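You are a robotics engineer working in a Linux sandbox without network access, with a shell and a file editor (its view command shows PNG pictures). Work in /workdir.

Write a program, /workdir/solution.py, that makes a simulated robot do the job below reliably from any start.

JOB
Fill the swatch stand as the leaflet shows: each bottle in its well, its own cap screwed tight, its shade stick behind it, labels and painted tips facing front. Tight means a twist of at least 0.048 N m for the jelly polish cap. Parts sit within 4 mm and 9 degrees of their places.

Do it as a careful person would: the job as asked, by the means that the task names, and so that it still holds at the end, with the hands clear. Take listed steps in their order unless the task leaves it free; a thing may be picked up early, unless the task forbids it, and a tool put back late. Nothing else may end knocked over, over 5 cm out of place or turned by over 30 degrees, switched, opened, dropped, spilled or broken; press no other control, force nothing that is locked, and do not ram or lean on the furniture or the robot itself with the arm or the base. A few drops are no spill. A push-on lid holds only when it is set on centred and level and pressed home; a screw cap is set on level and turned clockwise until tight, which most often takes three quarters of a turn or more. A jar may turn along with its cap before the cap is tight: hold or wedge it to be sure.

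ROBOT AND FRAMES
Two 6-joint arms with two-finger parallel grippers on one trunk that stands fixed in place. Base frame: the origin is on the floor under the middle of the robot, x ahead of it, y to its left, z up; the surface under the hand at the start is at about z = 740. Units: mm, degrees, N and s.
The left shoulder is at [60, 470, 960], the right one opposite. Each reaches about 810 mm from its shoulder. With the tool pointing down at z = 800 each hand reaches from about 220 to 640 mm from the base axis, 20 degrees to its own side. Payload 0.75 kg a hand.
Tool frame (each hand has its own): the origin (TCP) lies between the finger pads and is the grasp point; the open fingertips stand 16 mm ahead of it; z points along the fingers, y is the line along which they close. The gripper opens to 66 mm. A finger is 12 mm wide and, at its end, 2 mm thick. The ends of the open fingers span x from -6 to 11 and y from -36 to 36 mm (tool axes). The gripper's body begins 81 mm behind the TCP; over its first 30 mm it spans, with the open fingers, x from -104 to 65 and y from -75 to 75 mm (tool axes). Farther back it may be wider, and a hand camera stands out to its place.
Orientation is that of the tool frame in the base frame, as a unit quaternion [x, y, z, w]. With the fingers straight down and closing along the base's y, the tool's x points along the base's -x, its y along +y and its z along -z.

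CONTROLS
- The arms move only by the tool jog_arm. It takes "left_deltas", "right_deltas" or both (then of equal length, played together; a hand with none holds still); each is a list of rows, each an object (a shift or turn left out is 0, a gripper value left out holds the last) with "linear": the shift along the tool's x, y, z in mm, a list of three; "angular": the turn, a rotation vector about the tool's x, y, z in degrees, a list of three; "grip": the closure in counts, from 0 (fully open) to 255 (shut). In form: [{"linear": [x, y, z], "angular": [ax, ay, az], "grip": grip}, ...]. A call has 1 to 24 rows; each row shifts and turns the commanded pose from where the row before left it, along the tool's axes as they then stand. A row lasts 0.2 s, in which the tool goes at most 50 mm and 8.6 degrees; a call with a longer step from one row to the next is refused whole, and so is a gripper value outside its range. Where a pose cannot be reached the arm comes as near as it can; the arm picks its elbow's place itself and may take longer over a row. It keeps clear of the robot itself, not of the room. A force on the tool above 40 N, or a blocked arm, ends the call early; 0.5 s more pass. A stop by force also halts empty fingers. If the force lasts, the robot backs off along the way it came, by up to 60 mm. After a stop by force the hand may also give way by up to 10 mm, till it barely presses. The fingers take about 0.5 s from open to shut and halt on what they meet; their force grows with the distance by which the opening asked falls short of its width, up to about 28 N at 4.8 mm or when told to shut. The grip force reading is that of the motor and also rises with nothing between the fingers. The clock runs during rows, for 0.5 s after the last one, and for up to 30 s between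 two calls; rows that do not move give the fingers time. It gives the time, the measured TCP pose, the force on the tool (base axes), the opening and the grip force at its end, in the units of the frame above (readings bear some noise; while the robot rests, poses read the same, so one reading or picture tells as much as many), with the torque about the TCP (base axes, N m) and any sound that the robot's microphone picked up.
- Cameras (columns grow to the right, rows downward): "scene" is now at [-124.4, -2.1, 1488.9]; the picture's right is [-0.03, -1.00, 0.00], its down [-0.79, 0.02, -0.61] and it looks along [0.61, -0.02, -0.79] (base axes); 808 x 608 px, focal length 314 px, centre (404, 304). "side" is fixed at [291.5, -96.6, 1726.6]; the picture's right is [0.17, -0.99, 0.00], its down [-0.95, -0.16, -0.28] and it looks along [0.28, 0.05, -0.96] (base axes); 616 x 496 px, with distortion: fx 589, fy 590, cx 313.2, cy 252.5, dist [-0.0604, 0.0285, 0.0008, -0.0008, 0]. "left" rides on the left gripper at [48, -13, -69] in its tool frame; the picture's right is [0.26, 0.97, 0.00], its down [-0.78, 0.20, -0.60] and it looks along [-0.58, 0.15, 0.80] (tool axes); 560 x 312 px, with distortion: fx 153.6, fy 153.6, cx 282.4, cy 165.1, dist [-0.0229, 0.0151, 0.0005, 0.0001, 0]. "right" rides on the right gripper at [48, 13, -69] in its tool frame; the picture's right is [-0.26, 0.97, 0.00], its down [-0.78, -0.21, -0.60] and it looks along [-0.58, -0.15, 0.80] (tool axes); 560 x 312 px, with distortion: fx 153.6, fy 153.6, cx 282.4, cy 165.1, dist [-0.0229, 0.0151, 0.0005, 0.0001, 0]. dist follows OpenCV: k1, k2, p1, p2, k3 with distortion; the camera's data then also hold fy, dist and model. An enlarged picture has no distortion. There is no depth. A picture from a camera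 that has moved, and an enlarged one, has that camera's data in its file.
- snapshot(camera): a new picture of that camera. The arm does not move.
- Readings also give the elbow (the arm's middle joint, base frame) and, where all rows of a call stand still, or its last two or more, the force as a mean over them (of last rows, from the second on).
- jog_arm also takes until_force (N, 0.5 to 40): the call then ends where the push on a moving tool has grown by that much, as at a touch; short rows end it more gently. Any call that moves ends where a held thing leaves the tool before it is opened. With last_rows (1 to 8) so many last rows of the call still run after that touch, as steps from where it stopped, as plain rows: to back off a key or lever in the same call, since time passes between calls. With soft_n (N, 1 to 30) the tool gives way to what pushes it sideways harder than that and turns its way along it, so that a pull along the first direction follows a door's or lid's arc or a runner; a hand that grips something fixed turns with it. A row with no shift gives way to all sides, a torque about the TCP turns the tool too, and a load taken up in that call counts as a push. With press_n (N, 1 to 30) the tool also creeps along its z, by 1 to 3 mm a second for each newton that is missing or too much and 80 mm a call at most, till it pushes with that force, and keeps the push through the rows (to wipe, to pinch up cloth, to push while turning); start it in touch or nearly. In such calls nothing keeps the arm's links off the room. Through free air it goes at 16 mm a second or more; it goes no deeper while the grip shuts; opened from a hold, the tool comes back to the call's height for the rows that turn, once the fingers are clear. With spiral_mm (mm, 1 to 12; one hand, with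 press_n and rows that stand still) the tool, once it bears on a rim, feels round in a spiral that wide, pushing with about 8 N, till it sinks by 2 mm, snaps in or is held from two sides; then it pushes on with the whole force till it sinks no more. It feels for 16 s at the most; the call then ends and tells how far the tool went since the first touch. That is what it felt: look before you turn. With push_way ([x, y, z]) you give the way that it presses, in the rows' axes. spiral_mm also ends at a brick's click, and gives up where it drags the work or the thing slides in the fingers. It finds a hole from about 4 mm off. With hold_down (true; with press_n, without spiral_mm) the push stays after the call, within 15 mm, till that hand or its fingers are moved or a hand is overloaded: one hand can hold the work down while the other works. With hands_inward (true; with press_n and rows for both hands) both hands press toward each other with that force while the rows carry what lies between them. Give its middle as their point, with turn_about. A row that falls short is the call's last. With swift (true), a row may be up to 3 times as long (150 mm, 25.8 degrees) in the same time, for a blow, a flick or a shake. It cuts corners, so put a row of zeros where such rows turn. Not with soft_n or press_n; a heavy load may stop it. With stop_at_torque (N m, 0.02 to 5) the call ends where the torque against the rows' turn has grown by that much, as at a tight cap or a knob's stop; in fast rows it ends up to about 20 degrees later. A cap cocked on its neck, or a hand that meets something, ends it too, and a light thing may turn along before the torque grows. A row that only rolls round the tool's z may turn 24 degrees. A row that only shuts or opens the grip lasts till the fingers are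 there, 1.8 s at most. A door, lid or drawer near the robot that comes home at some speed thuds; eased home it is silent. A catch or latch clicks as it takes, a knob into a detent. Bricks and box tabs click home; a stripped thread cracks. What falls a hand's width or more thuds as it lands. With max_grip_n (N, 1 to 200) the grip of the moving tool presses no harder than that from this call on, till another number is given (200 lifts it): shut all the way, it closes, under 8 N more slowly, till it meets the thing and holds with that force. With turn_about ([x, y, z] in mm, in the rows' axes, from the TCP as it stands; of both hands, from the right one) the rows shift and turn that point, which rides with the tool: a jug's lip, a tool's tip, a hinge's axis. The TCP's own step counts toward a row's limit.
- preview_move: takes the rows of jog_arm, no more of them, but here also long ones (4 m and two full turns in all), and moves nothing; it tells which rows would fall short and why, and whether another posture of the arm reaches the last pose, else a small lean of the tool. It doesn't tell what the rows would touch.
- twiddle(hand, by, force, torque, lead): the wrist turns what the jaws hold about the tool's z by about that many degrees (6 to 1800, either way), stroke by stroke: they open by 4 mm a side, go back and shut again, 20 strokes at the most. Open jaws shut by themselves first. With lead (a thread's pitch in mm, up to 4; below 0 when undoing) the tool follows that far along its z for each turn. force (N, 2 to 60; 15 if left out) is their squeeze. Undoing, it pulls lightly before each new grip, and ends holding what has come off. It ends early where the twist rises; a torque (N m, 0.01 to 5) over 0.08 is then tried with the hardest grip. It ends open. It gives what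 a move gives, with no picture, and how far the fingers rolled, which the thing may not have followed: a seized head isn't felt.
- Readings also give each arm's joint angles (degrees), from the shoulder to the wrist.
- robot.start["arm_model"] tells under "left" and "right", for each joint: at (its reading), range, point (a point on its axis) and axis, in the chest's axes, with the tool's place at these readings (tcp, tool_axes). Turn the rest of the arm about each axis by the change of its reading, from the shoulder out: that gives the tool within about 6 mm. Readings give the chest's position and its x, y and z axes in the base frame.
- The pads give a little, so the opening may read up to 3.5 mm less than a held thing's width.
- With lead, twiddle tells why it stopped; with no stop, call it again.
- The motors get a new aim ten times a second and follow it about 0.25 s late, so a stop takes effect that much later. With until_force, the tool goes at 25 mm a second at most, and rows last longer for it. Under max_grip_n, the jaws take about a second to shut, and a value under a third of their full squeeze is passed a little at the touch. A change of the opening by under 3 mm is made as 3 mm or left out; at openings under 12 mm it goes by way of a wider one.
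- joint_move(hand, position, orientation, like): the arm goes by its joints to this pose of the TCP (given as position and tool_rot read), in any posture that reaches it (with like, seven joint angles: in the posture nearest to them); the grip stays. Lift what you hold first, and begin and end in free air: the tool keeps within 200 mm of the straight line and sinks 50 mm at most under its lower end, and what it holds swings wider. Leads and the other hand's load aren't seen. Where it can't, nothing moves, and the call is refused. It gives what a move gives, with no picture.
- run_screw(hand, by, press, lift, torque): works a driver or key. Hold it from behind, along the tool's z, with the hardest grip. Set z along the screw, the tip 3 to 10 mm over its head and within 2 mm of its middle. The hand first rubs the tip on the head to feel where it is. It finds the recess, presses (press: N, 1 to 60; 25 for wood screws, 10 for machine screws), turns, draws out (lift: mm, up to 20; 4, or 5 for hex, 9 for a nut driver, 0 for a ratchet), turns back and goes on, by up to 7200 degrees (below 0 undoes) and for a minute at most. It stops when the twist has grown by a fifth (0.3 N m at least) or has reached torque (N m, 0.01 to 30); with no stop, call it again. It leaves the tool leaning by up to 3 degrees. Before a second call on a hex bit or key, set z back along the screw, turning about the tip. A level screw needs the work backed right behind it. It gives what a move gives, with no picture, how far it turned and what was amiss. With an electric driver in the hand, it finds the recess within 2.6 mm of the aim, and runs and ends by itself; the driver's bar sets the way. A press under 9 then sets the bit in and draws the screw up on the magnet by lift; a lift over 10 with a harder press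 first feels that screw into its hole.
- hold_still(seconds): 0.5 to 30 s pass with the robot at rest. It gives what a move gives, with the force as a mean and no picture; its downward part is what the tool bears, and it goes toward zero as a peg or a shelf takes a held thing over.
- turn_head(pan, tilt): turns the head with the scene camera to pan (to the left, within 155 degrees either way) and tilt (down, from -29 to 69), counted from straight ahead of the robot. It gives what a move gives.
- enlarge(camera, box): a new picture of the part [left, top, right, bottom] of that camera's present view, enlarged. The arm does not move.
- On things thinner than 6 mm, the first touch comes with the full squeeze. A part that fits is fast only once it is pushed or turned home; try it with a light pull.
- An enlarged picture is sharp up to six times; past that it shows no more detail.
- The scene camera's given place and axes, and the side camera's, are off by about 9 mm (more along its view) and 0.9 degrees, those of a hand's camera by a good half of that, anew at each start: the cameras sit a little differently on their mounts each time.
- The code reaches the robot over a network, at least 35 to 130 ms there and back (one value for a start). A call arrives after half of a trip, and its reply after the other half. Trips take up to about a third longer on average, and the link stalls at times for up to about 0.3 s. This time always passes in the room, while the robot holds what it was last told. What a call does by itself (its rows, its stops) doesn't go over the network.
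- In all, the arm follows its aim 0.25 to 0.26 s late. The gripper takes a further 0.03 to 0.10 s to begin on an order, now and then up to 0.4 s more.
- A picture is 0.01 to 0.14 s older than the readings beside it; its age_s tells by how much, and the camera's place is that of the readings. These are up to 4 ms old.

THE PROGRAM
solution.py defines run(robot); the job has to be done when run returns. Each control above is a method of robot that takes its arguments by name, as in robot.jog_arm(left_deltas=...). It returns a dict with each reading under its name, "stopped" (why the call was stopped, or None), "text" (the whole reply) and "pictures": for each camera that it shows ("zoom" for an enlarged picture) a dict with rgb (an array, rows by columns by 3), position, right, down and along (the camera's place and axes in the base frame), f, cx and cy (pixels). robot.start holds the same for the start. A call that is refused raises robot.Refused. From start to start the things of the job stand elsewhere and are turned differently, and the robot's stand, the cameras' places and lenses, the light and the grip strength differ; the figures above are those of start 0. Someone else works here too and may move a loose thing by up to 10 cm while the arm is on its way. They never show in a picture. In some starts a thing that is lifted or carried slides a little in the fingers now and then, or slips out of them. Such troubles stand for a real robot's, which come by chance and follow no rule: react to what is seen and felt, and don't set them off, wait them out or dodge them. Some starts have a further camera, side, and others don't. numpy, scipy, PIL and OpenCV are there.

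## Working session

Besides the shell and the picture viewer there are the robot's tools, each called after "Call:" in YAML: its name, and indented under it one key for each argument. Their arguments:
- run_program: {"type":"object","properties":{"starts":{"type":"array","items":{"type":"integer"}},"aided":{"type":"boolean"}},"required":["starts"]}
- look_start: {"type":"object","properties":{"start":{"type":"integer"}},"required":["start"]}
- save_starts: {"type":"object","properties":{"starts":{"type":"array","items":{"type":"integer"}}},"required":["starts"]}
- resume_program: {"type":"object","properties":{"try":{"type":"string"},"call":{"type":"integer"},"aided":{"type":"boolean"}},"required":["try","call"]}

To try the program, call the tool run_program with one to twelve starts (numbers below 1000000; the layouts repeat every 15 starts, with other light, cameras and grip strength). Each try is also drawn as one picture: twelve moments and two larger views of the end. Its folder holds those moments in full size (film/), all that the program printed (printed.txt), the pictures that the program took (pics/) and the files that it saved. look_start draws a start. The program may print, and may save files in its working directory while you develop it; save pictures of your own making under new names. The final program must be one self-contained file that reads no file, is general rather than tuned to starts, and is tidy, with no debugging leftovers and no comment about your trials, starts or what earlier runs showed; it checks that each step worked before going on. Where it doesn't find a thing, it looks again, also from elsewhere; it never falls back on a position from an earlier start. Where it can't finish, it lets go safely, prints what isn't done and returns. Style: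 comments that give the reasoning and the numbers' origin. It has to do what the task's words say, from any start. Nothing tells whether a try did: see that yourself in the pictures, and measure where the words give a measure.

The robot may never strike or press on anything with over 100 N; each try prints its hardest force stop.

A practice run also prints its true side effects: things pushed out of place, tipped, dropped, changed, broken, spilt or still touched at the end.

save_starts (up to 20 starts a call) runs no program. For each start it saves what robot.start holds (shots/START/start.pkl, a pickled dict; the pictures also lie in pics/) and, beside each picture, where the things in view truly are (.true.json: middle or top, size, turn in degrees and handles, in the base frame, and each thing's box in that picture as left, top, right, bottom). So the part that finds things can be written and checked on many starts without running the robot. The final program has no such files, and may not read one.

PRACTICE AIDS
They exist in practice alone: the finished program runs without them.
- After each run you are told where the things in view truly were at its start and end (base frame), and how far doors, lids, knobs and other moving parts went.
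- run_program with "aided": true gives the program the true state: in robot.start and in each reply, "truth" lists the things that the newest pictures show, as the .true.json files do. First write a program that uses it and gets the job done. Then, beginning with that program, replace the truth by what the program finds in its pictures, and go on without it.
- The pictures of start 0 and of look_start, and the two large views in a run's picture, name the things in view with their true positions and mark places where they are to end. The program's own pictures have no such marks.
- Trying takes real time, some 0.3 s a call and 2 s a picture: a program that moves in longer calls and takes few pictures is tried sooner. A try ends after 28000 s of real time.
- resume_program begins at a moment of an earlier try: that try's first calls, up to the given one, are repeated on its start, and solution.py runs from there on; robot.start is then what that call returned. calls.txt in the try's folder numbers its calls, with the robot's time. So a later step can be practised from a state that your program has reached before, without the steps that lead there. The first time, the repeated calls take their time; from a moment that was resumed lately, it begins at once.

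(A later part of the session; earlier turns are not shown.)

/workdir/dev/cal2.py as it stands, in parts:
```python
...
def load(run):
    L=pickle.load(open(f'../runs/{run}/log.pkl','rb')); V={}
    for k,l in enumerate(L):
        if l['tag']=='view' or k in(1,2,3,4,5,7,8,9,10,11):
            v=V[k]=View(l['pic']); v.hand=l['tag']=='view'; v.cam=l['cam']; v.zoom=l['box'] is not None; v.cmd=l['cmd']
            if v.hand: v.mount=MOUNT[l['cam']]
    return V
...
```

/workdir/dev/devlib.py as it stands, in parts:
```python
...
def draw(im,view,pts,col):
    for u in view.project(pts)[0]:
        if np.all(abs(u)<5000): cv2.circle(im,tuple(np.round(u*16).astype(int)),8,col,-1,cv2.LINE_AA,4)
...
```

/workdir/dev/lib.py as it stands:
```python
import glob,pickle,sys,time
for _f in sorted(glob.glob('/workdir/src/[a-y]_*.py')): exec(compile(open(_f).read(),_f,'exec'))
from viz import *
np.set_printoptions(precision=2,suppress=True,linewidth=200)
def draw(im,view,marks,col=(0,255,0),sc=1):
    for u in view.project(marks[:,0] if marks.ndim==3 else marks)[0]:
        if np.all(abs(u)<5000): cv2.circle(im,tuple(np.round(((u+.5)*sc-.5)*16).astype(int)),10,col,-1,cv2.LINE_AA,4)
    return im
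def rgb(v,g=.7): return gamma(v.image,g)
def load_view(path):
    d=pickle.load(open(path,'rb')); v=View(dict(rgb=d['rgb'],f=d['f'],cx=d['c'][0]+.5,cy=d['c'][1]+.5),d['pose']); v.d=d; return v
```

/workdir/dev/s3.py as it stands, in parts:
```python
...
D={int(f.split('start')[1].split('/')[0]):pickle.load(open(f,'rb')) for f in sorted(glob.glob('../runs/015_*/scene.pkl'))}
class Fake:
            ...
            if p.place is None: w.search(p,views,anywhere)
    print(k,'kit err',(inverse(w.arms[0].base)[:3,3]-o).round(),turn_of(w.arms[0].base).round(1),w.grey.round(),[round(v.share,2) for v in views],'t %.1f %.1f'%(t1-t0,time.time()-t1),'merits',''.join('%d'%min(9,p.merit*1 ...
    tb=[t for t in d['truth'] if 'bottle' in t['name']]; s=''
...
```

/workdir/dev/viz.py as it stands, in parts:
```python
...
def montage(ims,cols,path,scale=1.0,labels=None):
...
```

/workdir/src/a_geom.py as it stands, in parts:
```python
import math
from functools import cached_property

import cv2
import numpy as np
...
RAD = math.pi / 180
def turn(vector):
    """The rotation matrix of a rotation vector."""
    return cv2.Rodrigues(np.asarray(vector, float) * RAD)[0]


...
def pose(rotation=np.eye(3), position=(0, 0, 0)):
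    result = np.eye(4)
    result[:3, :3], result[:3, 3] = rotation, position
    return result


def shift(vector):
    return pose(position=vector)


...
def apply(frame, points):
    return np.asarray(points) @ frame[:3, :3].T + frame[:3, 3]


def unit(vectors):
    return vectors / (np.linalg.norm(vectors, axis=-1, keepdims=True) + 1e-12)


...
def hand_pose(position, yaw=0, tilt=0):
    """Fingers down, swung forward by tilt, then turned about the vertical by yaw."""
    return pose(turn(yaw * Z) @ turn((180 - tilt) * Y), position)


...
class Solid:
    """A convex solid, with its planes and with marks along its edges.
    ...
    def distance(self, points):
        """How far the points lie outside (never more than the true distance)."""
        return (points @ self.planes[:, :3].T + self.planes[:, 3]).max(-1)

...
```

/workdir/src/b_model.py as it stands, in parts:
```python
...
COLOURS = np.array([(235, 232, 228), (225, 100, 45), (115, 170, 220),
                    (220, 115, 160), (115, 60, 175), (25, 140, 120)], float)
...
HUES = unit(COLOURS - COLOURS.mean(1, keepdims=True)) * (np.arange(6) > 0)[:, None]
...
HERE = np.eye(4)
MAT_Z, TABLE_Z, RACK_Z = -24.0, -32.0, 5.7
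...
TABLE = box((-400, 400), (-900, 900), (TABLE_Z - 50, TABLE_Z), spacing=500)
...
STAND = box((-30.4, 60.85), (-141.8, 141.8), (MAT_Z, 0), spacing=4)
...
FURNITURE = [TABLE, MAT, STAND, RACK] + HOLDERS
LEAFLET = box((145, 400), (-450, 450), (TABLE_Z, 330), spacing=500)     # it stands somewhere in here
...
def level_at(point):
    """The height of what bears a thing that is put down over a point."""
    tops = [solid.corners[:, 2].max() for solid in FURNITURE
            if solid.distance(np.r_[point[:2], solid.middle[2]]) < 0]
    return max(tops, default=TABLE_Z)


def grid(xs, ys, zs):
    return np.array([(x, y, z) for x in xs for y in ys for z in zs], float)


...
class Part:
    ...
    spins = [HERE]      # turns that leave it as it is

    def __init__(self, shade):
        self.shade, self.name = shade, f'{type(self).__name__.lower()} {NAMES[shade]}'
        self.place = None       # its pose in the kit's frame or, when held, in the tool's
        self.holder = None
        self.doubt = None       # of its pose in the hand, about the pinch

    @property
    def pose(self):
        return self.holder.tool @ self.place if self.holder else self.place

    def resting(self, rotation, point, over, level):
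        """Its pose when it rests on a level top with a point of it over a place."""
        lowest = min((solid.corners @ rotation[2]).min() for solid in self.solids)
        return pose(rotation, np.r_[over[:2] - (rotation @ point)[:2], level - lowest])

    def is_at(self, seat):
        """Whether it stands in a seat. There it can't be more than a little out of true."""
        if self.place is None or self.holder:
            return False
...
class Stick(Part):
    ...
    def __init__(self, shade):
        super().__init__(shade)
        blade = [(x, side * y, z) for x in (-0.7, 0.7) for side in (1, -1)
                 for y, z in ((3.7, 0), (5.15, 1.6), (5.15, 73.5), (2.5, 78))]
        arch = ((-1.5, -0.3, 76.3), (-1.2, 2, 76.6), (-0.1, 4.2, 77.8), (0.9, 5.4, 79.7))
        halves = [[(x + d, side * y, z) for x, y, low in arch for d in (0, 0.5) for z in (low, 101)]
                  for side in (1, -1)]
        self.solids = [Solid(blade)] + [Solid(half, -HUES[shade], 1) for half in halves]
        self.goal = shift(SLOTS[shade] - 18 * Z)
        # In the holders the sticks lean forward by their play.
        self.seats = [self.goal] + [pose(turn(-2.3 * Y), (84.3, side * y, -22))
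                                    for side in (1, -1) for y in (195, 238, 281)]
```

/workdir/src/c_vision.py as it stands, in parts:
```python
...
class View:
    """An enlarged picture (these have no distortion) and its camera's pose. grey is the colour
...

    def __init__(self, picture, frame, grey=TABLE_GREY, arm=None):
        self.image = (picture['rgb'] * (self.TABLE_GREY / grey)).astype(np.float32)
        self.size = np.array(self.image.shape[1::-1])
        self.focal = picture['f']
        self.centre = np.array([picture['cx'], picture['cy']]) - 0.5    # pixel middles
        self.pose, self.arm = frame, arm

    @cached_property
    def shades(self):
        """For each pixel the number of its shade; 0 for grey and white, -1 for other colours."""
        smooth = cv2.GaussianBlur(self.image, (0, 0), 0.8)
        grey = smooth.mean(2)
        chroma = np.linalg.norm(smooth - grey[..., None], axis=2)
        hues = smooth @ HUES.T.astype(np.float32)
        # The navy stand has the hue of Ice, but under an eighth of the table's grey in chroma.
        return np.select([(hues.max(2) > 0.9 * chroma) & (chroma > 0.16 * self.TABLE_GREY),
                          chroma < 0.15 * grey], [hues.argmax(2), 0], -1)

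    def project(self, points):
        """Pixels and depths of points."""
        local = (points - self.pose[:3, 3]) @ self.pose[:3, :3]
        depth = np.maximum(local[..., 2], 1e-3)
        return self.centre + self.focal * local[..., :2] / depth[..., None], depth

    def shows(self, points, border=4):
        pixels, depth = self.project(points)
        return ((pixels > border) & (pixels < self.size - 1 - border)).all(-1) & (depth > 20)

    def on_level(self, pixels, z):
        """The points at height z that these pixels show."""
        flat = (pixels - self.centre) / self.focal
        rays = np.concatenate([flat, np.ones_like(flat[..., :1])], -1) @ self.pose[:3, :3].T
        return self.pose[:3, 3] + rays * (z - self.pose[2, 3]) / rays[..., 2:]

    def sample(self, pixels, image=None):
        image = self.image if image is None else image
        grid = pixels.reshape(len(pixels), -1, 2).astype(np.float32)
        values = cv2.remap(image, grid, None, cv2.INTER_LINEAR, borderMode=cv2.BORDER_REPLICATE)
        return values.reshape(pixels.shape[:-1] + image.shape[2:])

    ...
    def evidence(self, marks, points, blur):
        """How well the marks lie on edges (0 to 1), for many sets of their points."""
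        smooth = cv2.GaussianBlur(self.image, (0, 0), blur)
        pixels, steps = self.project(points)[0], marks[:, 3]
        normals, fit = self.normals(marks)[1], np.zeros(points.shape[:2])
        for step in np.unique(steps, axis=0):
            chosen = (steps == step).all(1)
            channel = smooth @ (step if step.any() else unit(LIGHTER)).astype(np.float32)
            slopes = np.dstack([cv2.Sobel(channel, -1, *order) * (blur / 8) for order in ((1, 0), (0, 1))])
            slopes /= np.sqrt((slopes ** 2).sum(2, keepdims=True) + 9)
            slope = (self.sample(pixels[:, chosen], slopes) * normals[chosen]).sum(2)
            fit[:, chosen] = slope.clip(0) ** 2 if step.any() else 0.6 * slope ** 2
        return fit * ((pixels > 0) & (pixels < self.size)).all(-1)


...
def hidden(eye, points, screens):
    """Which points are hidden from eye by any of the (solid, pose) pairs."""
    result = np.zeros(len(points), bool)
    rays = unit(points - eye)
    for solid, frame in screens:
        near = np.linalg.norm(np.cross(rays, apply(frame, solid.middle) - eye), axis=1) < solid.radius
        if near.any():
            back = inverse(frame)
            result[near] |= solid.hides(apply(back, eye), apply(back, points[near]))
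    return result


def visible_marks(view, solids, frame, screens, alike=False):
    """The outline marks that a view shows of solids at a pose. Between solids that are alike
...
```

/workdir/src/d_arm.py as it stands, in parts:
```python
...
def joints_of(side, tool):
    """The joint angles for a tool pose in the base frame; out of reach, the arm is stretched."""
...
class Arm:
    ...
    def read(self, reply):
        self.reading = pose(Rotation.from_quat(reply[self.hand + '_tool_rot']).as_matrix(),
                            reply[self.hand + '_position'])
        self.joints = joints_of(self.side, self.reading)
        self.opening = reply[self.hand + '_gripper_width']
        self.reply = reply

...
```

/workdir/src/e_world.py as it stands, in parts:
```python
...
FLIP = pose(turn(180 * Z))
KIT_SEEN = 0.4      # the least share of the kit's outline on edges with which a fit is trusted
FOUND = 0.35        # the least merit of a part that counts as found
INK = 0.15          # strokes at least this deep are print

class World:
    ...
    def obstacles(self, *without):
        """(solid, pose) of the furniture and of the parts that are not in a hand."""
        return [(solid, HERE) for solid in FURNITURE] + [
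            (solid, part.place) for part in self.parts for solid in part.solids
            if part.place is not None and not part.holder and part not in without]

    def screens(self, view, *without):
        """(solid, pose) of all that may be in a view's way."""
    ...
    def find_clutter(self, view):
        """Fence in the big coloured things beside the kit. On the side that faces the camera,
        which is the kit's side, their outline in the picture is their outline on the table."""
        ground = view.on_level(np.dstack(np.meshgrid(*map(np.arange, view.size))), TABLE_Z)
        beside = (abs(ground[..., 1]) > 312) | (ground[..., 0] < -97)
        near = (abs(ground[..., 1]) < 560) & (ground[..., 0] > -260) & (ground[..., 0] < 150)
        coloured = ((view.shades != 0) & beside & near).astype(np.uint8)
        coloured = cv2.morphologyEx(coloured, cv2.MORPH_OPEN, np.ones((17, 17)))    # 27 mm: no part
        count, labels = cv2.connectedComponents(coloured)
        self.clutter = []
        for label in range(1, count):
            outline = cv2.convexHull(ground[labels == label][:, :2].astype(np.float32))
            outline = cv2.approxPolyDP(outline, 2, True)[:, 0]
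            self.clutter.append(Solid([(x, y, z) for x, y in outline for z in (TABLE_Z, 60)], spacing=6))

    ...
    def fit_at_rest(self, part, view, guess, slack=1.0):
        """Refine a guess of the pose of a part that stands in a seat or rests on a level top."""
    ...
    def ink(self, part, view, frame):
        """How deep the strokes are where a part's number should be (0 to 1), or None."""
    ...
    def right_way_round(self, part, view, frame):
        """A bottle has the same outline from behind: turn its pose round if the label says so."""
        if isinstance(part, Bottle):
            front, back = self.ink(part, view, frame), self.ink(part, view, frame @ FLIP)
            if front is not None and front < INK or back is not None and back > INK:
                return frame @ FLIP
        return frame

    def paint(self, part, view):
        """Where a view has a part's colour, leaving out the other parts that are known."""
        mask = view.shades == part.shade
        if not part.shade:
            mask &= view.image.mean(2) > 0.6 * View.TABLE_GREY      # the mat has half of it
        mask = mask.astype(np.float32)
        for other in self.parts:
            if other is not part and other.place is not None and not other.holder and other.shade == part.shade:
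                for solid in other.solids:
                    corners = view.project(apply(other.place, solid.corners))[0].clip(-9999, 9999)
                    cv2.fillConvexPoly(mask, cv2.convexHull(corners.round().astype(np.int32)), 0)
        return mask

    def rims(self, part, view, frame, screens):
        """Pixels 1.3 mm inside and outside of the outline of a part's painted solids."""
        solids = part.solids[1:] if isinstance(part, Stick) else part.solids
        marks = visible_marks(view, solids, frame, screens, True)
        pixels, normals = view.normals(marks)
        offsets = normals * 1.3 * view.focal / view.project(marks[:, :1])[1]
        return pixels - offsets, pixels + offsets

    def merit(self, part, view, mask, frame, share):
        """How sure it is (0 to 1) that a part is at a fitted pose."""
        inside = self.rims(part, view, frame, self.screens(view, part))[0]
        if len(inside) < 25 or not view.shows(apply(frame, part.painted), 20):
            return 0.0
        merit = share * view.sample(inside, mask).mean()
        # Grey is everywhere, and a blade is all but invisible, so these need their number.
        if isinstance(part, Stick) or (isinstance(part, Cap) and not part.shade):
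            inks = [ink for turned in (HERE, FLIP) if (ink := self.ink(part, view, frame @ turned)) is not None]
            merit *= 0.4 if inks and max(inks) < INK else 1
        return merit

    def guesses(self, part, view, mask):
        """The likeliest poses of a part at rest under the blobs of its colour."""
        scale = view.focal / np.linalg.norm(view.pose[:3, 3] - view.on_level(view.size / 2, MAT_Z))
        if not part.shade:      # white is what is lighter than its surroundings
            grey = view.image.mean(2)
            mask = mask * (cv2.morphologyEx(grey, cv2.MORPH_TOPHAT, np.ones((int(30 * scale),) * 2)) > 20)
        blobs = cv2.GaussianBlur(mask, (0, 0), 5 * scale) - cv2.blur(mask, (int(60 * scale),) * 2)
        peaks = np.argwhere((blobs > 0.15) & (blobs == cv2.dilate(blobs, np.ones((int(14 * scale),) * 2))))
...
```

View /workdir/pics/a.png

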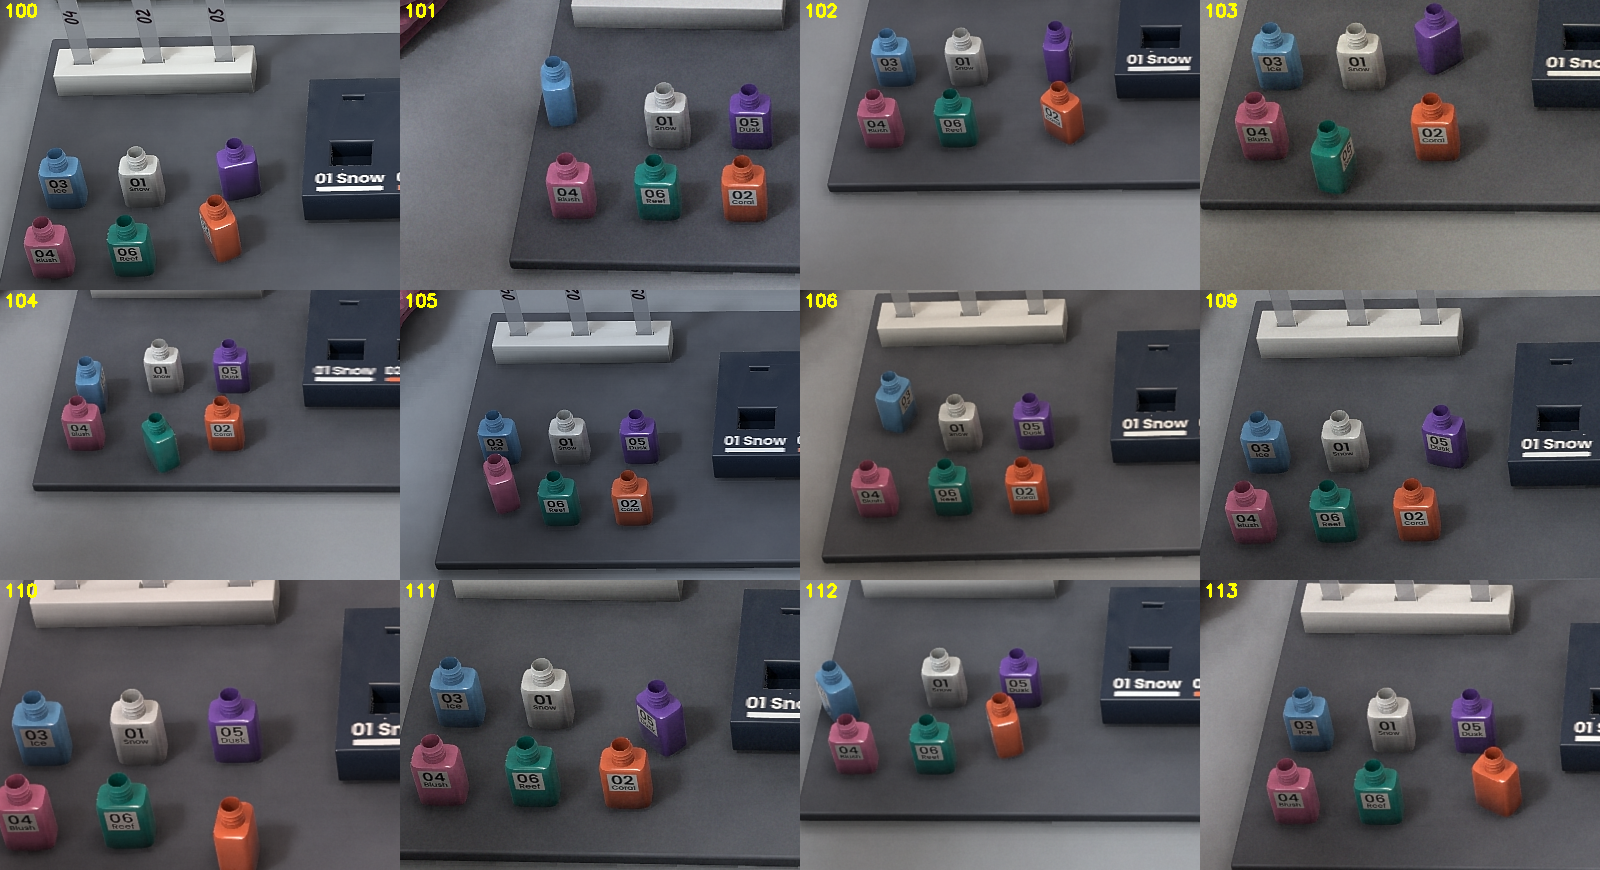

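```bash
cd /workdir/dev; cat > mkviews.py <<'E'
from s3 import *
out={}
for k in D:
    w,views=make(k)
    for a in w.arms: a.robot=None
    w.robot=None
    out[k]=(dict(head=w.head,grey=w.grey,clutter=[c.corners for c in w.clutter],base=w.arms[0].base),[v.pose for v in views])
pickle.dump(out,open('made.pkl','wb'))
E
python mkviews.py
cat > s3b.py <<'E'
from s3 import *
MADE=pickle.load(open('made.pkl','rb'))
def make(k):
    d=D[k]; w=World(Fake(d)); m,poses=MADE[k]
    for a in w.arms: a.joints=joints_of(a.side,hand_pose([300,a.side*400,1000])); a.base=m['base']
    w.head=m['head']; w.grey=m['grey']; w.clutter=[Solid(c,spacing=6) for c in m['clutter']]
    return w,[View(d[n],p,w.grey) for n,p in zip('LMR',poses)]
E
cat > s4.py <<'E'
from s3b import *
ims=[]
for k in (100,104,106,110):
    w,vs=make(k); v=vs[0]
    pal=np.vstack([COLOURS,[0,0,0]]).astype(np.uint8); m=pal[v.shades]; m[(v.shades==0)&(v.image.mean(2)<90)]=60
    ims+=[rgb(v)[230:560,150:650],m[230:560,150:650]]
montage(ims,4,'a.png',.8)
E
python s4.py
```

```text
(no output)
```

View /workdir/pics/a.png

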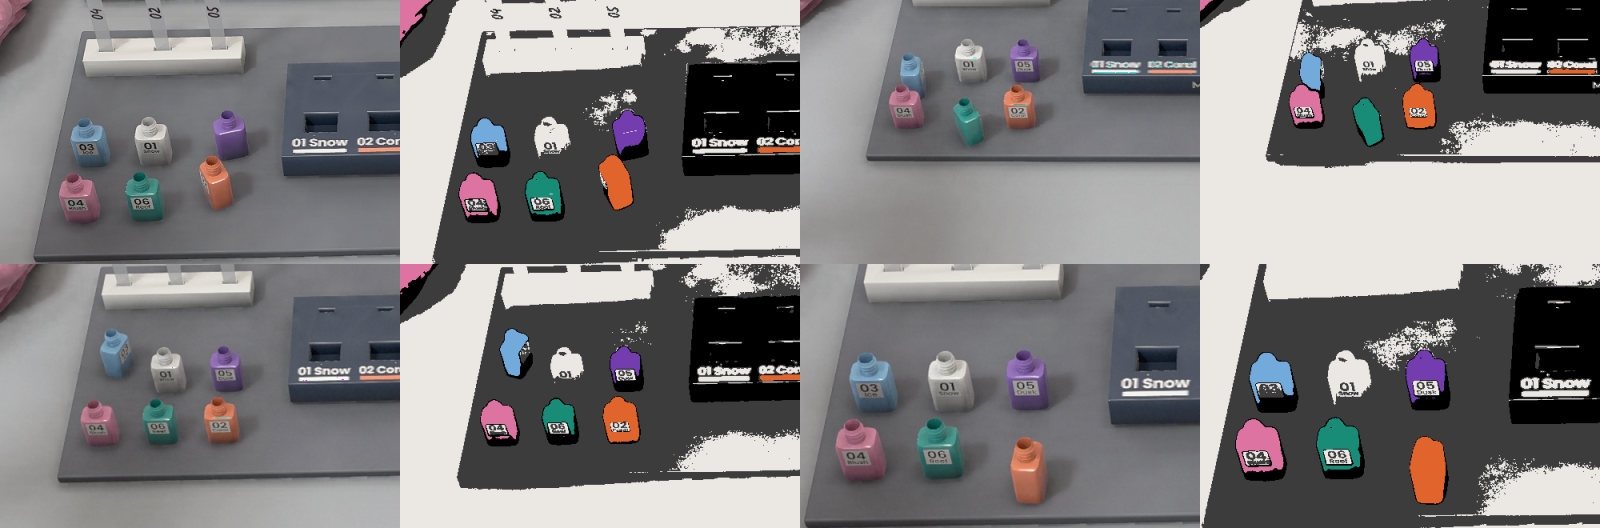

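```bash
cd /workdir; python - <<'E'
import re
p='src/c_vision.py'; s=open(p).read()
a=s.index("    @cached_property\n    def shades"); b=s.index("    def project")
s=s[:a]+'''    @cached_property
    def colours(self):
        """For each pixel its chroma and its shade: 0 for grey and white, -1 for other colours."""
        smooth = cv2.GaussianBlur(self.image, (0, 0), 0.8)
        grey = smooth.mean(2)
        chroma = np.linalg.norm(smooth - grey[..., None], axis=2)
        hues = smooth @ HUES.T.astype(np.float32)
        plain = chroma < np.maximum(0.15 * grey, 11)        # what the cast and the grain make
        return chroma, np.select([plain, hues.max(2) > 0.9 * chroma], [0, hues.argmax(2)], -1)

    def cover(self, solids):
        """Which pixels lie within the outlines of (solid, pose) pairs."""
        mask = np.zeros(self.image.shape[:2], np.uint8)
        for solid, frame in solids:
            corners = self.project(apply(frame, solid.corners))[0].clip(-9999, 9999)
            cv2.fillConvexPoly(mask, cv2.convexHull(corners.round().astype(np.int32)), 1)
        return mask > 0

'''+s[b:]
a=s.index("        smooth = cv2.GaussianBlur(self.image, (0, 0), blur)"); b=s.index("        normals, fit = self.normals")
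s=s[:a]+'''        pixels, steps = self.project(points)[0], marks[:, 3]
        left, top = low = (pixels.min((0, 1)) - 4 * blur).clip(0, self.size - 8).astype(int)
        right, bottom = (pixels.max((0, 1)) + 4 * blur).clip(low + 8, self.size).astype(int)
        smooth = cv2.GaussianBlur(self.image[top:bottom, left:right], (0, 0), blur)
'''+s[b:]
s=s.replace("self.sample(pixels[:, chosen], slopes)","self.sample(pixels[:, chosen] - low, slopes)")
s=s.replace('''            slopes = np.dstack([cv2.Sobel(channel, -1, *order) * (blur / 8) for order in ((1, 0), (0, 1))])
            slopes /= np.sqrt((slopes ** 2).sum(2, keepdims=True) + 9)
            slope = (self.sample(pixels[:, chosen] - low, slopes) * normals[chosen]).sum(2)
''','''            across, down = (cv2.Sobel(channel, -1, *order, scale=blur / 8) for order in ((1, 0), (0, 1)))
            slopes = np.dstack([across, down]) / np.sqrt(across ** 2 + down ** 2 + 9)[..., None]
            slope = np.einsum('smk,mk->sm', self.sample(pixels[:, chosen] - low, slopes), normals[chosen])
''')
s=s.replace('''    rays = unit(points - eye)
    for solid, frame in screens:
        near = np.linalg.norm(np.cross(rays, apply(frame, solid.middle) - eye), axis=1) < solid.radius
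        if near.any():
''','''    middles = np.array([apply(frame, solid.middle) - eye for solid, frame in screens]).reshape(-1, 3)
    asides = (middles ** 2).sum(1)[:, None] - (middles @ unit(points - eye).T) ** 2
    for (solid, frame), aside in zip(screens, asides):
        near = aside < solid.radius ** 2
        if near.any():
''')
open(p,'w').write(s)

p='src/e_world.py'; s=open(p).read()
s=s.replace("coloured = ((view.shades != 0) & beside & near)","coloured = ((view.colours[1] != 0) & beside & near)")
a=s.index("    def paint(self")
s=s[:a]+'''    def paint(self, part, view):
        """Where a view has a part's colour, leaving out the other parts that are known."""
        chroma, shades = view.colours
        mask = shades == part.shade
        if part.shade == 2:     # the navy stand has the hue of Ice, but less chroma
            mask &= (chroma > 24) | ~view.cover([(STAND, HERE)])
        alike = [(solid, other.pose) for other in self.parts for solid in other.solids
                 if other is not part and other.place is not None and other.shade == part.shade]
        return (mask & ~view.cover(alike)).astype(np.float32)

    def rims(self, part, view, frame, screens):
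        """Pixels 1.3 mm inside and outside of the outline of a part's painted solids."""
        marks = visible_marks(view, part.painted_solids, frame, screens, True)
        pixels, normals = view.normals(marks)
        offsets = normals * 1.3 * view.focal / view.project(marks[:, :1])[1]
        return pixels - offsets, pixels + offsets

    def merit(self, part, view, mask, frame, share=1.0):
        """How sure it is (0 to 1) that a part is at a pose where that share of its outline is seen."""
        inside = self.rims(part, view, frame, self.screens(view, part))[0]
        if len(inside) < 25 or not view.shows(apply(frame, part.painted), 20):
            return 0.0
        # Grey is everywhere, so for a white part the outline counts twice.
        merit = share ** (1 if part.shade else 2) * view.sample(inside, mask).mean()
        if isinstance(part, Stick) or (isinstance(part, Cap) and not part.shade):
            inks = [ink for turned in (HERE, FLIP) if (ink := self.ink(part, view, frame @ turned)) is not None]
            merit *= 0.4 if inks and max(inks) < INK else 1
        return merit

    def guesses(self, part, view, mask, rests):
        """The likeliest poses of a part in these rests under the blobs of its colour."""
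        scale = view.focal / np.linalg.norm(view.pose[:3, 3] - view.on_level(view.size / 2, MAT_Z))
        if not part.shade:      # white is what is lighter than its surroundings
            known = view.cover(self.obstacles(part)[2:])
            lighter = cv2.morphologyEx(view.image.mean(2), cv2.MORPH_TOPHAT, np.ones((int(30 * scale),) * 2))
            mask = mask * ~known * (lighter / 30).clip(0, 1)
        blobs = cv2.GaussianBlur(mask, (0, 0), 5 * scale) - cv2.blur(mask, (int(60 * scale),) * 2)
        peaks = np.argwhere((blobs > 0.15) & (blobs == cv2.dilate(blobs, np.ones((int(14 * scale),) * 2))))
        nudges = grid(range(-8, 9, 2), range(-8, 9, 2), [0])[:, None, :2] * scale
        fences, guesses = self.clutter + [LEAFLET], []
        for pixel, rest, level in product(peaks[np.argsort(-blobs[tuple(peaks.T)])][:6, ::-1],
                                          rests, (TABLE_Z, MAT_Z, 0, RACK_Z)):
            height = apply(part.resting(rest, part.painted, Z, level), part.painted)[2]
            over = view.on_level(pixel, height)
            if level_at(over) != level or min(fence.distance(over) for fence in fences) < -5:
                continue
            for yaw in range(0, 180 if rest[2, 2] > 0.9 else 360, 15):
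                frame = part.resting(turn(yaw * Z) @ rest, part.painted, over, level)
                inside, outside = self.rims(part, view, frame, [])
                if len(inside) >= 25:
                    fits = (view.sample(inside + nudges, mask) - view.sample(outside + nudges, mask)).mean(1)
                    nudge = view.on_level(pixel + nudges[fits.argmax(), 0], height) - over
                    guesses.append((fits.max(), shift(nudge) @ frame))
        return [frame for fit, frame in sorted(guesses, key=lambda guess: -guess[0])[:6] if fit > 0.15]

    def search(self, part, views, rests=None, least=FOUND):
        """Look for a part where it last was and in its seats or, given rests, anywhere in the views."""
        best = least, None
        for view in views:
            mask = self.paint(part, view)
            if rests:
                guesses = self.guesses(part, view, mask, rests)
            else:
                guesses = [] if part.place is None else [part.place]
                guesses += [seat for seat in part.seats if not any(other.is_at(seat) for other in self.parts)]
            for guess in guesses:
                if best[0] < SURE and self.merit(part, view, mask, guess) > FOUND:
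                    found, share = self.fit_at_rest(part, view, guess)
                    merit = self.merit(part, view, mask, found, share)
                    if merit > best[0]:
                        best = merit, self.right_way_round(part, view, found)
        return best

    def find(self, parts, views):
        """Find parts in views, trying the likelier things first. White comes last, since it is
        told from its surroundings only once the rest is known."""
        merits = dict.fromkeys(sorted(parts, key=lambda part: not part.shade), FOUND)
        for rests in (None, slice(1), slice(1, None)):
            for part in [part for part, merit in merits.items() if merit < GOOD]:
                merit, place = self.search(part, views, rests and part.rests[rests], merits[part])
                if place is not None or not rests:
                    merits[part], part.place = merit + 0.05, place
        return merits
'''
s=s.replace("FOUND = 0.35        # the least merit of a part that counts as found\n","FOUND, GOOD, SURE = 0.35, 0.65, 0.85    # merits with which a part counts as found, and so on\n")
open(p,'w').write(s)
p='src/a_geom.py'; s=open(p).read()
s=s.replace("from functools import cached_property\n","from functools import cached_property\nfrom itertools import product\n"); open(p,'w').write(s)
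p='src/b_model.py'; s=open(p).read()
s=s.replace('''    def resting(self''','''    @property
    def painted_solids(self):
        return self.solids

    def resting(self''',1)
s=s.replace('''                                    for side in (1, -1) for y in (195, 238, 281)]
''','''                                    for side in (1, -1) for y in (195, 238, 281)]

    @property
    def painted_solids(self):
        return self.solids[1:]
''')
open(p,'w').write(s)
E
cd dev; cat > s5.py <<'E'
from s3b import *
ims=[]
for k in D if len(sys.argv)<2 else map(int,sys.argv[1:]):
    t0=time.time(); w,views=make(k); d=D[k]
    o=np.array([583.5 if k%15 in(3,12,13,14) else 533.5,-98 if k%15==11 else -48,772])
    m=w.find(w.parts,views); t1=time.time(); m2=w.find(w.parts,views)
    print(k,'t %.1f %.1f'%(t1-t0,time.time()-t1),'merits',*[''.join('%d'%min(9,x[p]*10-.5) if p.place is not None else '-' for p in w.parts) for x in (m,m2)],end='')
    tb=[t for t in d['truth'] if 'bottle' in t['name']]; s=''
    for p,t in zip(w.parts,tb):
        if p.place is not None:
            e=apply(p.place,20*Z)+o-t['centre']; y=(math.atan2(p.place[1,0],p.place[0,0])/RAD-90-t['yaw']+180)%360-180
            s+=' (%.1f; %.0f)'%(np.linalg.norm(e),y)
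    print('  ',s,[ (p.name,p.place[:3,3].round()) for p in w.parts[6:] if p.place is not None and not any(p.is_at(x) for x in p.seats)])
E
time python s5.py
```

```text
100 t 4.4 2.9 merits 589969999988898988 589969999987898988    (135.8; 180) (0.3; 179) (0.2; 0) (0.4; -0) (0.3; -2) (0.5; 2) []
101 t 3.7 0.8 merits 699999899988897988 799999899987897988    (145.4; -176) (0.3; 1) (0.3; 4) (0.5; -1) (0.2; 3) (0.5; 1) []
102 t 4.3 2.3 merits 699959998988898999 699959998988898999    (498.2; 137) (0.3; 1) (0.2; -1) (0.4; -0) (0.3; 4) (0.6; 2) []
103 t 4.3 3.3 merits -99975898987898988 -99965898987898988    (0.4; 0) (0.2; -1) (0.5; -0) (0.3; 4) (0.5; 5) []
104 t 3.7 3.2 merits -96989898987788988 -96989898987688988    (0.3; 0) (13.0; 9) (0.5; -1) (0.3; 3) (0.6; -5) []
105 t 3.5 2.8 merits -97999898988798988 -99999898988898988    (0.4; 0) (0.3; -0) (0.3; 179) (0.3; 2) (0.6; 1) []
106 t 3.6 2.4 merits -96988898976898988 -96978898986898988    (0.4; 0) (0.4; 3) (0.5; 0) (0.3; 1) (0.6; 2) []
109 t 3.6 3.0 merits 599999898988898988 599999898988898988    (493.7; 178) (0.3; -1) (0.2; -0) (0.4; 0) (0.2; 1) (0.5; 1) []
110 t 3.6 2.8 merits -99989898987897988 -99989898986898988    (0.4; -178) (0.2; -1) (0.4; 0) (0.2; 1) (0.4; 1) []
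111 t 3.7 2.8 merits 498988999988898888 498988998988898888    (526.8; 87) (0.3; -1) (0.2; -0) (0.4; 1) (0.1; -3) (0.6; 1) []
112 t 2.8 0.9 merits 785968998987888988 796968898987888988    (0.2; -2) (0.2; 176) (0.5; 177) (0.5; 0) (0.3; 1) (0.6; 1) []
113 t 4.0 3.0 merits -98999898878798988 -98989898877798988    (0.2; -0) (0.2; -0) (0.4; 0) (0.3; 2) (0.5; 1) [('cap 04 Blush', array([  14., -339.,  -24.]))]
real	1m16.185s
user	1m15.982s
sys	0m0.236s
```

```bash
cd /workdir/dev; cat > s4.py <<'E'
from s3b import *
ims=[]
for k in (100,104,106,110):
    w,vs=make(k); v=vs[0]; w.find(w.parts[1:],vs); part=w.parts[0]
    mask=w.paint(part,v); scale=v.focal / np.linalg.norm(v.pose[:3, 3] - v.on_level(v.size / 2, MAT_Z))
    known = v.cover(w.obstacles(part)[2:])
    lighter = cv2.morphologyEx(v.image.mean(2), cv2.MORPH_TOPHAT, np.ones((int(30 * scale),) * 2))
    m = mask * ~known * (lighter / 30).clip(0, 1)
    T=pose(position=(-10.5,235,MAT_Z)); f,sh=w.fit_at_rest(part,v,T); print(k,scale,sh,w.merit(part,v,mask,f,sh),[g[:3,3].round() for g in w.guesses(part,v,mask,part.rests[:1])])
    im=rgb(v).copy(); draw(im,v,visible_marks(v,part.solids,f,[],True)[::2])
    ims+=[im[130:560,50:750],np.dstack([m*255]*3).astype(np.uint8)[130:560,50:750]]
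montage(ims,4,'a.png',.58)
E
python s4.py
```

```text
100 1.5877732532757451 0.9662921348314607 0.93372047 [array([121., 220., -24.]), array([121., 266., -24.]), array([121., 266., -24.]), array([125., 280., -24.]), array([121., 220., -24.]), array([121., 268., -24.])]
104 1.458829095036924 0.9111111111111111 0.8301235 [array([143., 314., -32.]), array([  9., 489., -32.]), array([ 15., 489., -32.]), array([ 15., 491., -32.]), array([  9., 489., -32.]), array([137., 315., -32.])]
106 1.5241976667892685 0.8876404494382022 0.7879056 [array([140., 314., -32.]), array([131., 315., -32.]), array([134., 313., -32.]), array([131., 315., -32.]), array([131., 315., -32.]), array([128., 314., -32.])]
110 2.0003538212025207 0.9101123595505618 0.8283045 [array([140., 313., -32.]), array([131., 313., -32.]), array([140., 315., -32.]), array([124., 220., -24.]), array([132., 222., -32.]), array([131., 313., -32.])]
```

View /workdir/pics/a.png

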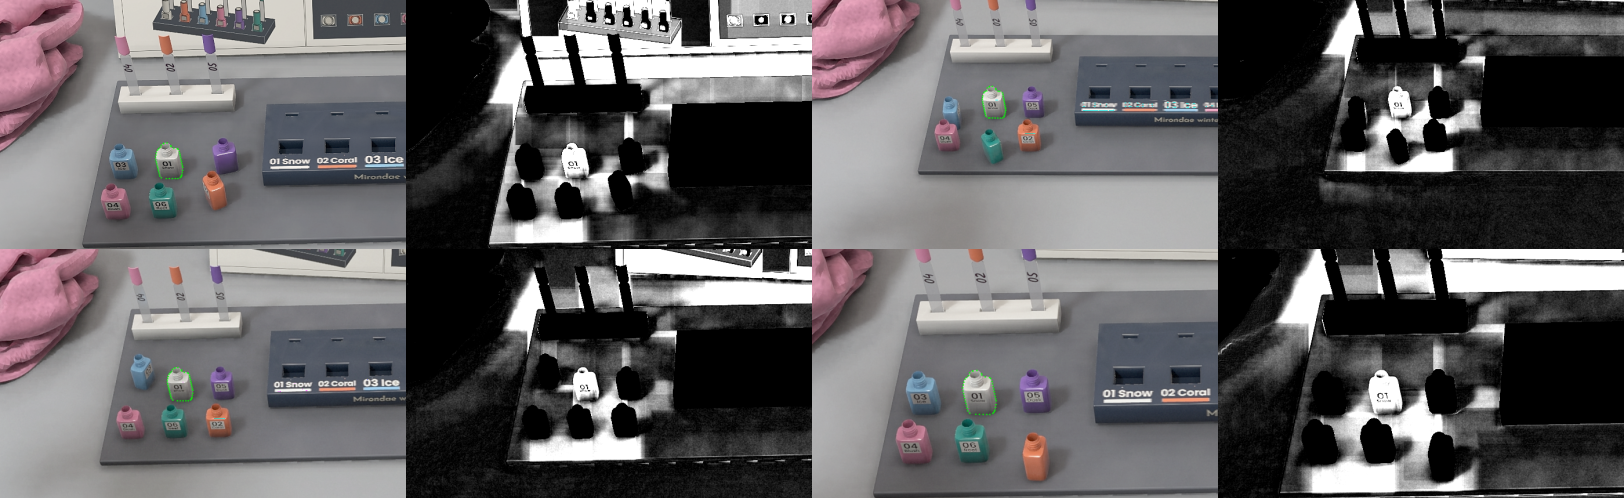

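```bash
cd /workdir; python - <<'E'
p='src/e_world.py'; s=open(p).read()
a=s.index("        if not part.shade:      # white is what is lighter"); b=s.index("        blobs = cv2.Gauss")
s=s[:a]+'''        if not part.shade:
            mask = mask * self.unlike_surroundings(part, view, scale)
'''+s[b:]
s=s.replace('''    def guesses(self''','''    def unlike_surroundings(self, part, view, scale):
        """How far (0 to 1) each pixel stands out from the bare table, mat or block that it is on."""
        grey, result = view.image.mean(2), np.zeros(view.image.shape[:2], np.float32)
        taken = view.cover(self.screens(view, part)[len(FURNITURE):] + [(solid, HERE) for solid in self.clutter])
        taken |= view.on_level(view.pixels, TABLE_Z)[..., 0] > LEAFLET.corners[:, 0].min()
        for solid in FURNITURE[::-1]:
            region = view.cover([(solid, HERE)]) | (solid is TABLE)
            bare = cv2.erode((region & ~taken).astype(np.float32), np.ones((int(5 * scale),) * 2))
            usual, share = (cv2.blur(image, (int(70 * scale),) * 2) for image in (grey * bare, bare))
            result += bare * (abs(grey - usual / (share + 1e-6)) / 30).clip(0, 1)
            taken |= region
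        return result

    def guesses(self''')
s=s.replace("view.on_level(np.dstack(np.meshgrid(*map(np.arange, view.size))), TABLE_Z)","view.on_level(view.pixels, TABLE_Z)")
s=s.replace("[:6, ::-1]","[:10, ::-1]")
s=s.replace('''            for yaw in range(0, 180 if rest[2, 2] > 0.9 else 360, 15):
                frame''','''            tried = []
            for yaw in range(0, 180 if rest[2, 2] > 0.9 else 360, 15):
                frame''')
s=s.replace('''                    guesses.append((fits.max(), shift(nudge) @ frame))
        return [frame for fit, frame in sorted(guesses, key=lambda guess: -guess[0])[:6] if fit > 0.15]''','''                    tried.append((fits.max(), shift(nudge) @ frame))
            guesses += sorted(tried, key=lambda guess: -guess[0])[:3]
        return [frame for fit, frame in sorted(guesses, key=lambda guess: -guess[0])[:12] if fit > 0.15]''')
open(p,'w').write(s)
p='src/c_vision.py'; s=open(p).read()
s=s.replace('''    @cached_property
    def colours''','''    @property
    def pixels(self):
        return np.dstack(np.meshgrid(*map(np.arange, self.size)))

    @cached_property
    def colours''')
open(p,'w').write(s)
E
cd dev; time python s5.py
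```

```text
100 t 3.0 1.1 merits 989969999988898988 989969999987898988    (0.2; -1) (0.3; 179) (0.2; 0) (0.4; -0) (0.3; -1) (0.5; 2) []
101 t 2.6 1.0 merits 899999899988897988 899999899987897988    (0.5; -1) (0.3; 1) (0.3; 4) (0.5; -1) (0.2; 3) (0.5; 1) []
102 t 4.6 3.8 merits 899959998988898999 899959998988898999    (0.2; -2) (0.3; 1) (0.2; -1) (0.4; -0) (0.3; 4) (0.6; 2) []
103 t 5.1 1.9 merits 699975898987898988 699965898987898988    (0.3; -124) (0.4; 0) (0.2; -1) (0.5; -0) (0.3; 4) (0.5; 5) []
104 t 3.3 1.5 merits 896989898987788988 896989898987688988    (0.2; -2) (0.3; 0) (13.0; 9) (0.5; -1) (0.3; 3) (0.6; -5) []
105 t 2.6 0.9 merits 997999898988798988 999999898988898988    (0.4; -2) (0.4; 0) (0.3; -0) (0.3; 179) (0.3; 2) (0.6; 1) []
106 t 8.2 6.5 merits 496988898976898988 596978898986898988    (412.1; 86) (0.4; 0) (0.4; 3) (0.5; 0) (0.3; 1) (0.6; 2) []
109 t 7.2 5.9 merits 599999898988898988 599999898988898988    (5.1; 104) (0.3; -1) (0.2; -0) (0.4; 0) (0.2; 1) (0.5; 1) []
110 t 3.6 0.9 merits 799989898987897988 899989898986898988    (0.5; -2) (0.4; -178) (0.2; -1) (0.4; 0) (0.2; 1) (0.4; 1) []
111 t 3.3 0.9 merits 798988999988898888 798988998988898888    (0.2; -124) (0.3; -1) (0.2; -0) (0.4; 1) (0.1; -3) (0.6; 1) []
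112 t 8.2 1.0 merits 585968998987888988 696968898987888988    (0.2; -125) (0.2; 176) (0.5; 177) (0.5; 0) (0.3; 1) (0.6; 1) []
113 t 3.5 0.9 merits 798999898878798988 698989898877798988    (0.3; -124) (0.2; -0) (0.2; -0) (0.4; 0) (0.3; 2) (0.5; 1) [('cap 04 Blush', array([  14., -339.,  -24.]))]
real	1m21.963s
user	1m21.570s
sys	0m0.560s
```

```bash
cd /workdir; python - <<'E'
p='src/e_world.py'; s=open(p).read()
s=s.replace('''            result += bare * (abs(grey - usual / (share + 1e-6)) / 30).clip(0, 1)
''','''            usual /= share + 1e-6
            # On a dark top white is lighter; on a light one its shaded side is darker.
            result += bare * (np.where(usual > 110, abs(grey - usual), grey - usual) / 20).clip(0, 1)
''')
open(p,'w').write(s)
E
cd dev; time python s5.py
```

```text
100 t 3.5 0.9 merits 989969999988898988 989969999987898988    (0.3; -1) (0.3; 179) (0.2; 0) (0.4; -0) (0.3; -1) (0.5; 2) []
101 t 2.6 0.9 merits 899999899988897988 899999899987897988    (0.5; -1) (0.3; 1) (0.3; 4) (0.5; -1) (0.2; 3) (0.5; 1) []
102 t 3.8 2.8 merits 899959998988898999 899959998988898999    (0.2; -2) (0.3; 1) (0.2; -1) (0.4; -0) (0.3; 4) (0.6; 2) []
103 t 2.8 1.5 merits 999975898987898988 999965898987898988    (0.3; -3) (0.4; 0) (0.2; -1) (0.5; -0) (0.3; 4) (0.5; 5) []
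104 t 2.6 1.4 merits 896989898987788988 896989898987688988    (0.3; -2) (0.3; 0) (13.0; 9) (0.5; -1) (0.3; 3) (0.6; -5) []
105 t 2.2 0.8 merits 997999898988798988 999999898988898988    (0.3; -2) (0.4; 0) (0.3; -0) (0.3; 179) (0.3; 2) (0.6; 1) []
106 t 2.8 0.9 merits 896988898976898988 796978898986898988    (0.3; -2) (0.4; 0) (0.4; 3) (0.5; 0) (0.3; 1) (0.6; 2) []
109 t 1.9 0.9 merits 999999898988898988 999999898988898988    (0.2; -2) (0.3; -1) (0.2; -0) (0.4; 0) (0.2; 1) (0.5; 1) []
110 t 2.1 0.8 merits 899989898987897988 899989898986898988    (0.4; -3) (0.4; -178) (0.2; -1) (0.4; 0) (0.2; 1) (0.4; 1) []
111 t 2.2 0.9 merits 898988999988898888 798988998988898888    (0.2; -2) (0.3; -1) (0.2; -0) (0.4; 1) (0.1; -3) (0.6; 1) []
112 t 3.5 0.9 merits 785968998987888988 796968898987888988    (0.2; -2) (0.2; 176) (0.5; 177) (0.5; 0) (0.3; 1) (0.6; 1) []
113 t 2.3 0.9 merits 898999898878798988 898989898877798988    (0.4; -2) (0.2; -0) (0.2; -0) (0.4; 0) (0.3; 2) (0.5; 1) [('cap 04 Blush', array([  14., -339.,  -24.]))]
real	0m46.625s
user	0m46.066s
sys	0m0.540s
```

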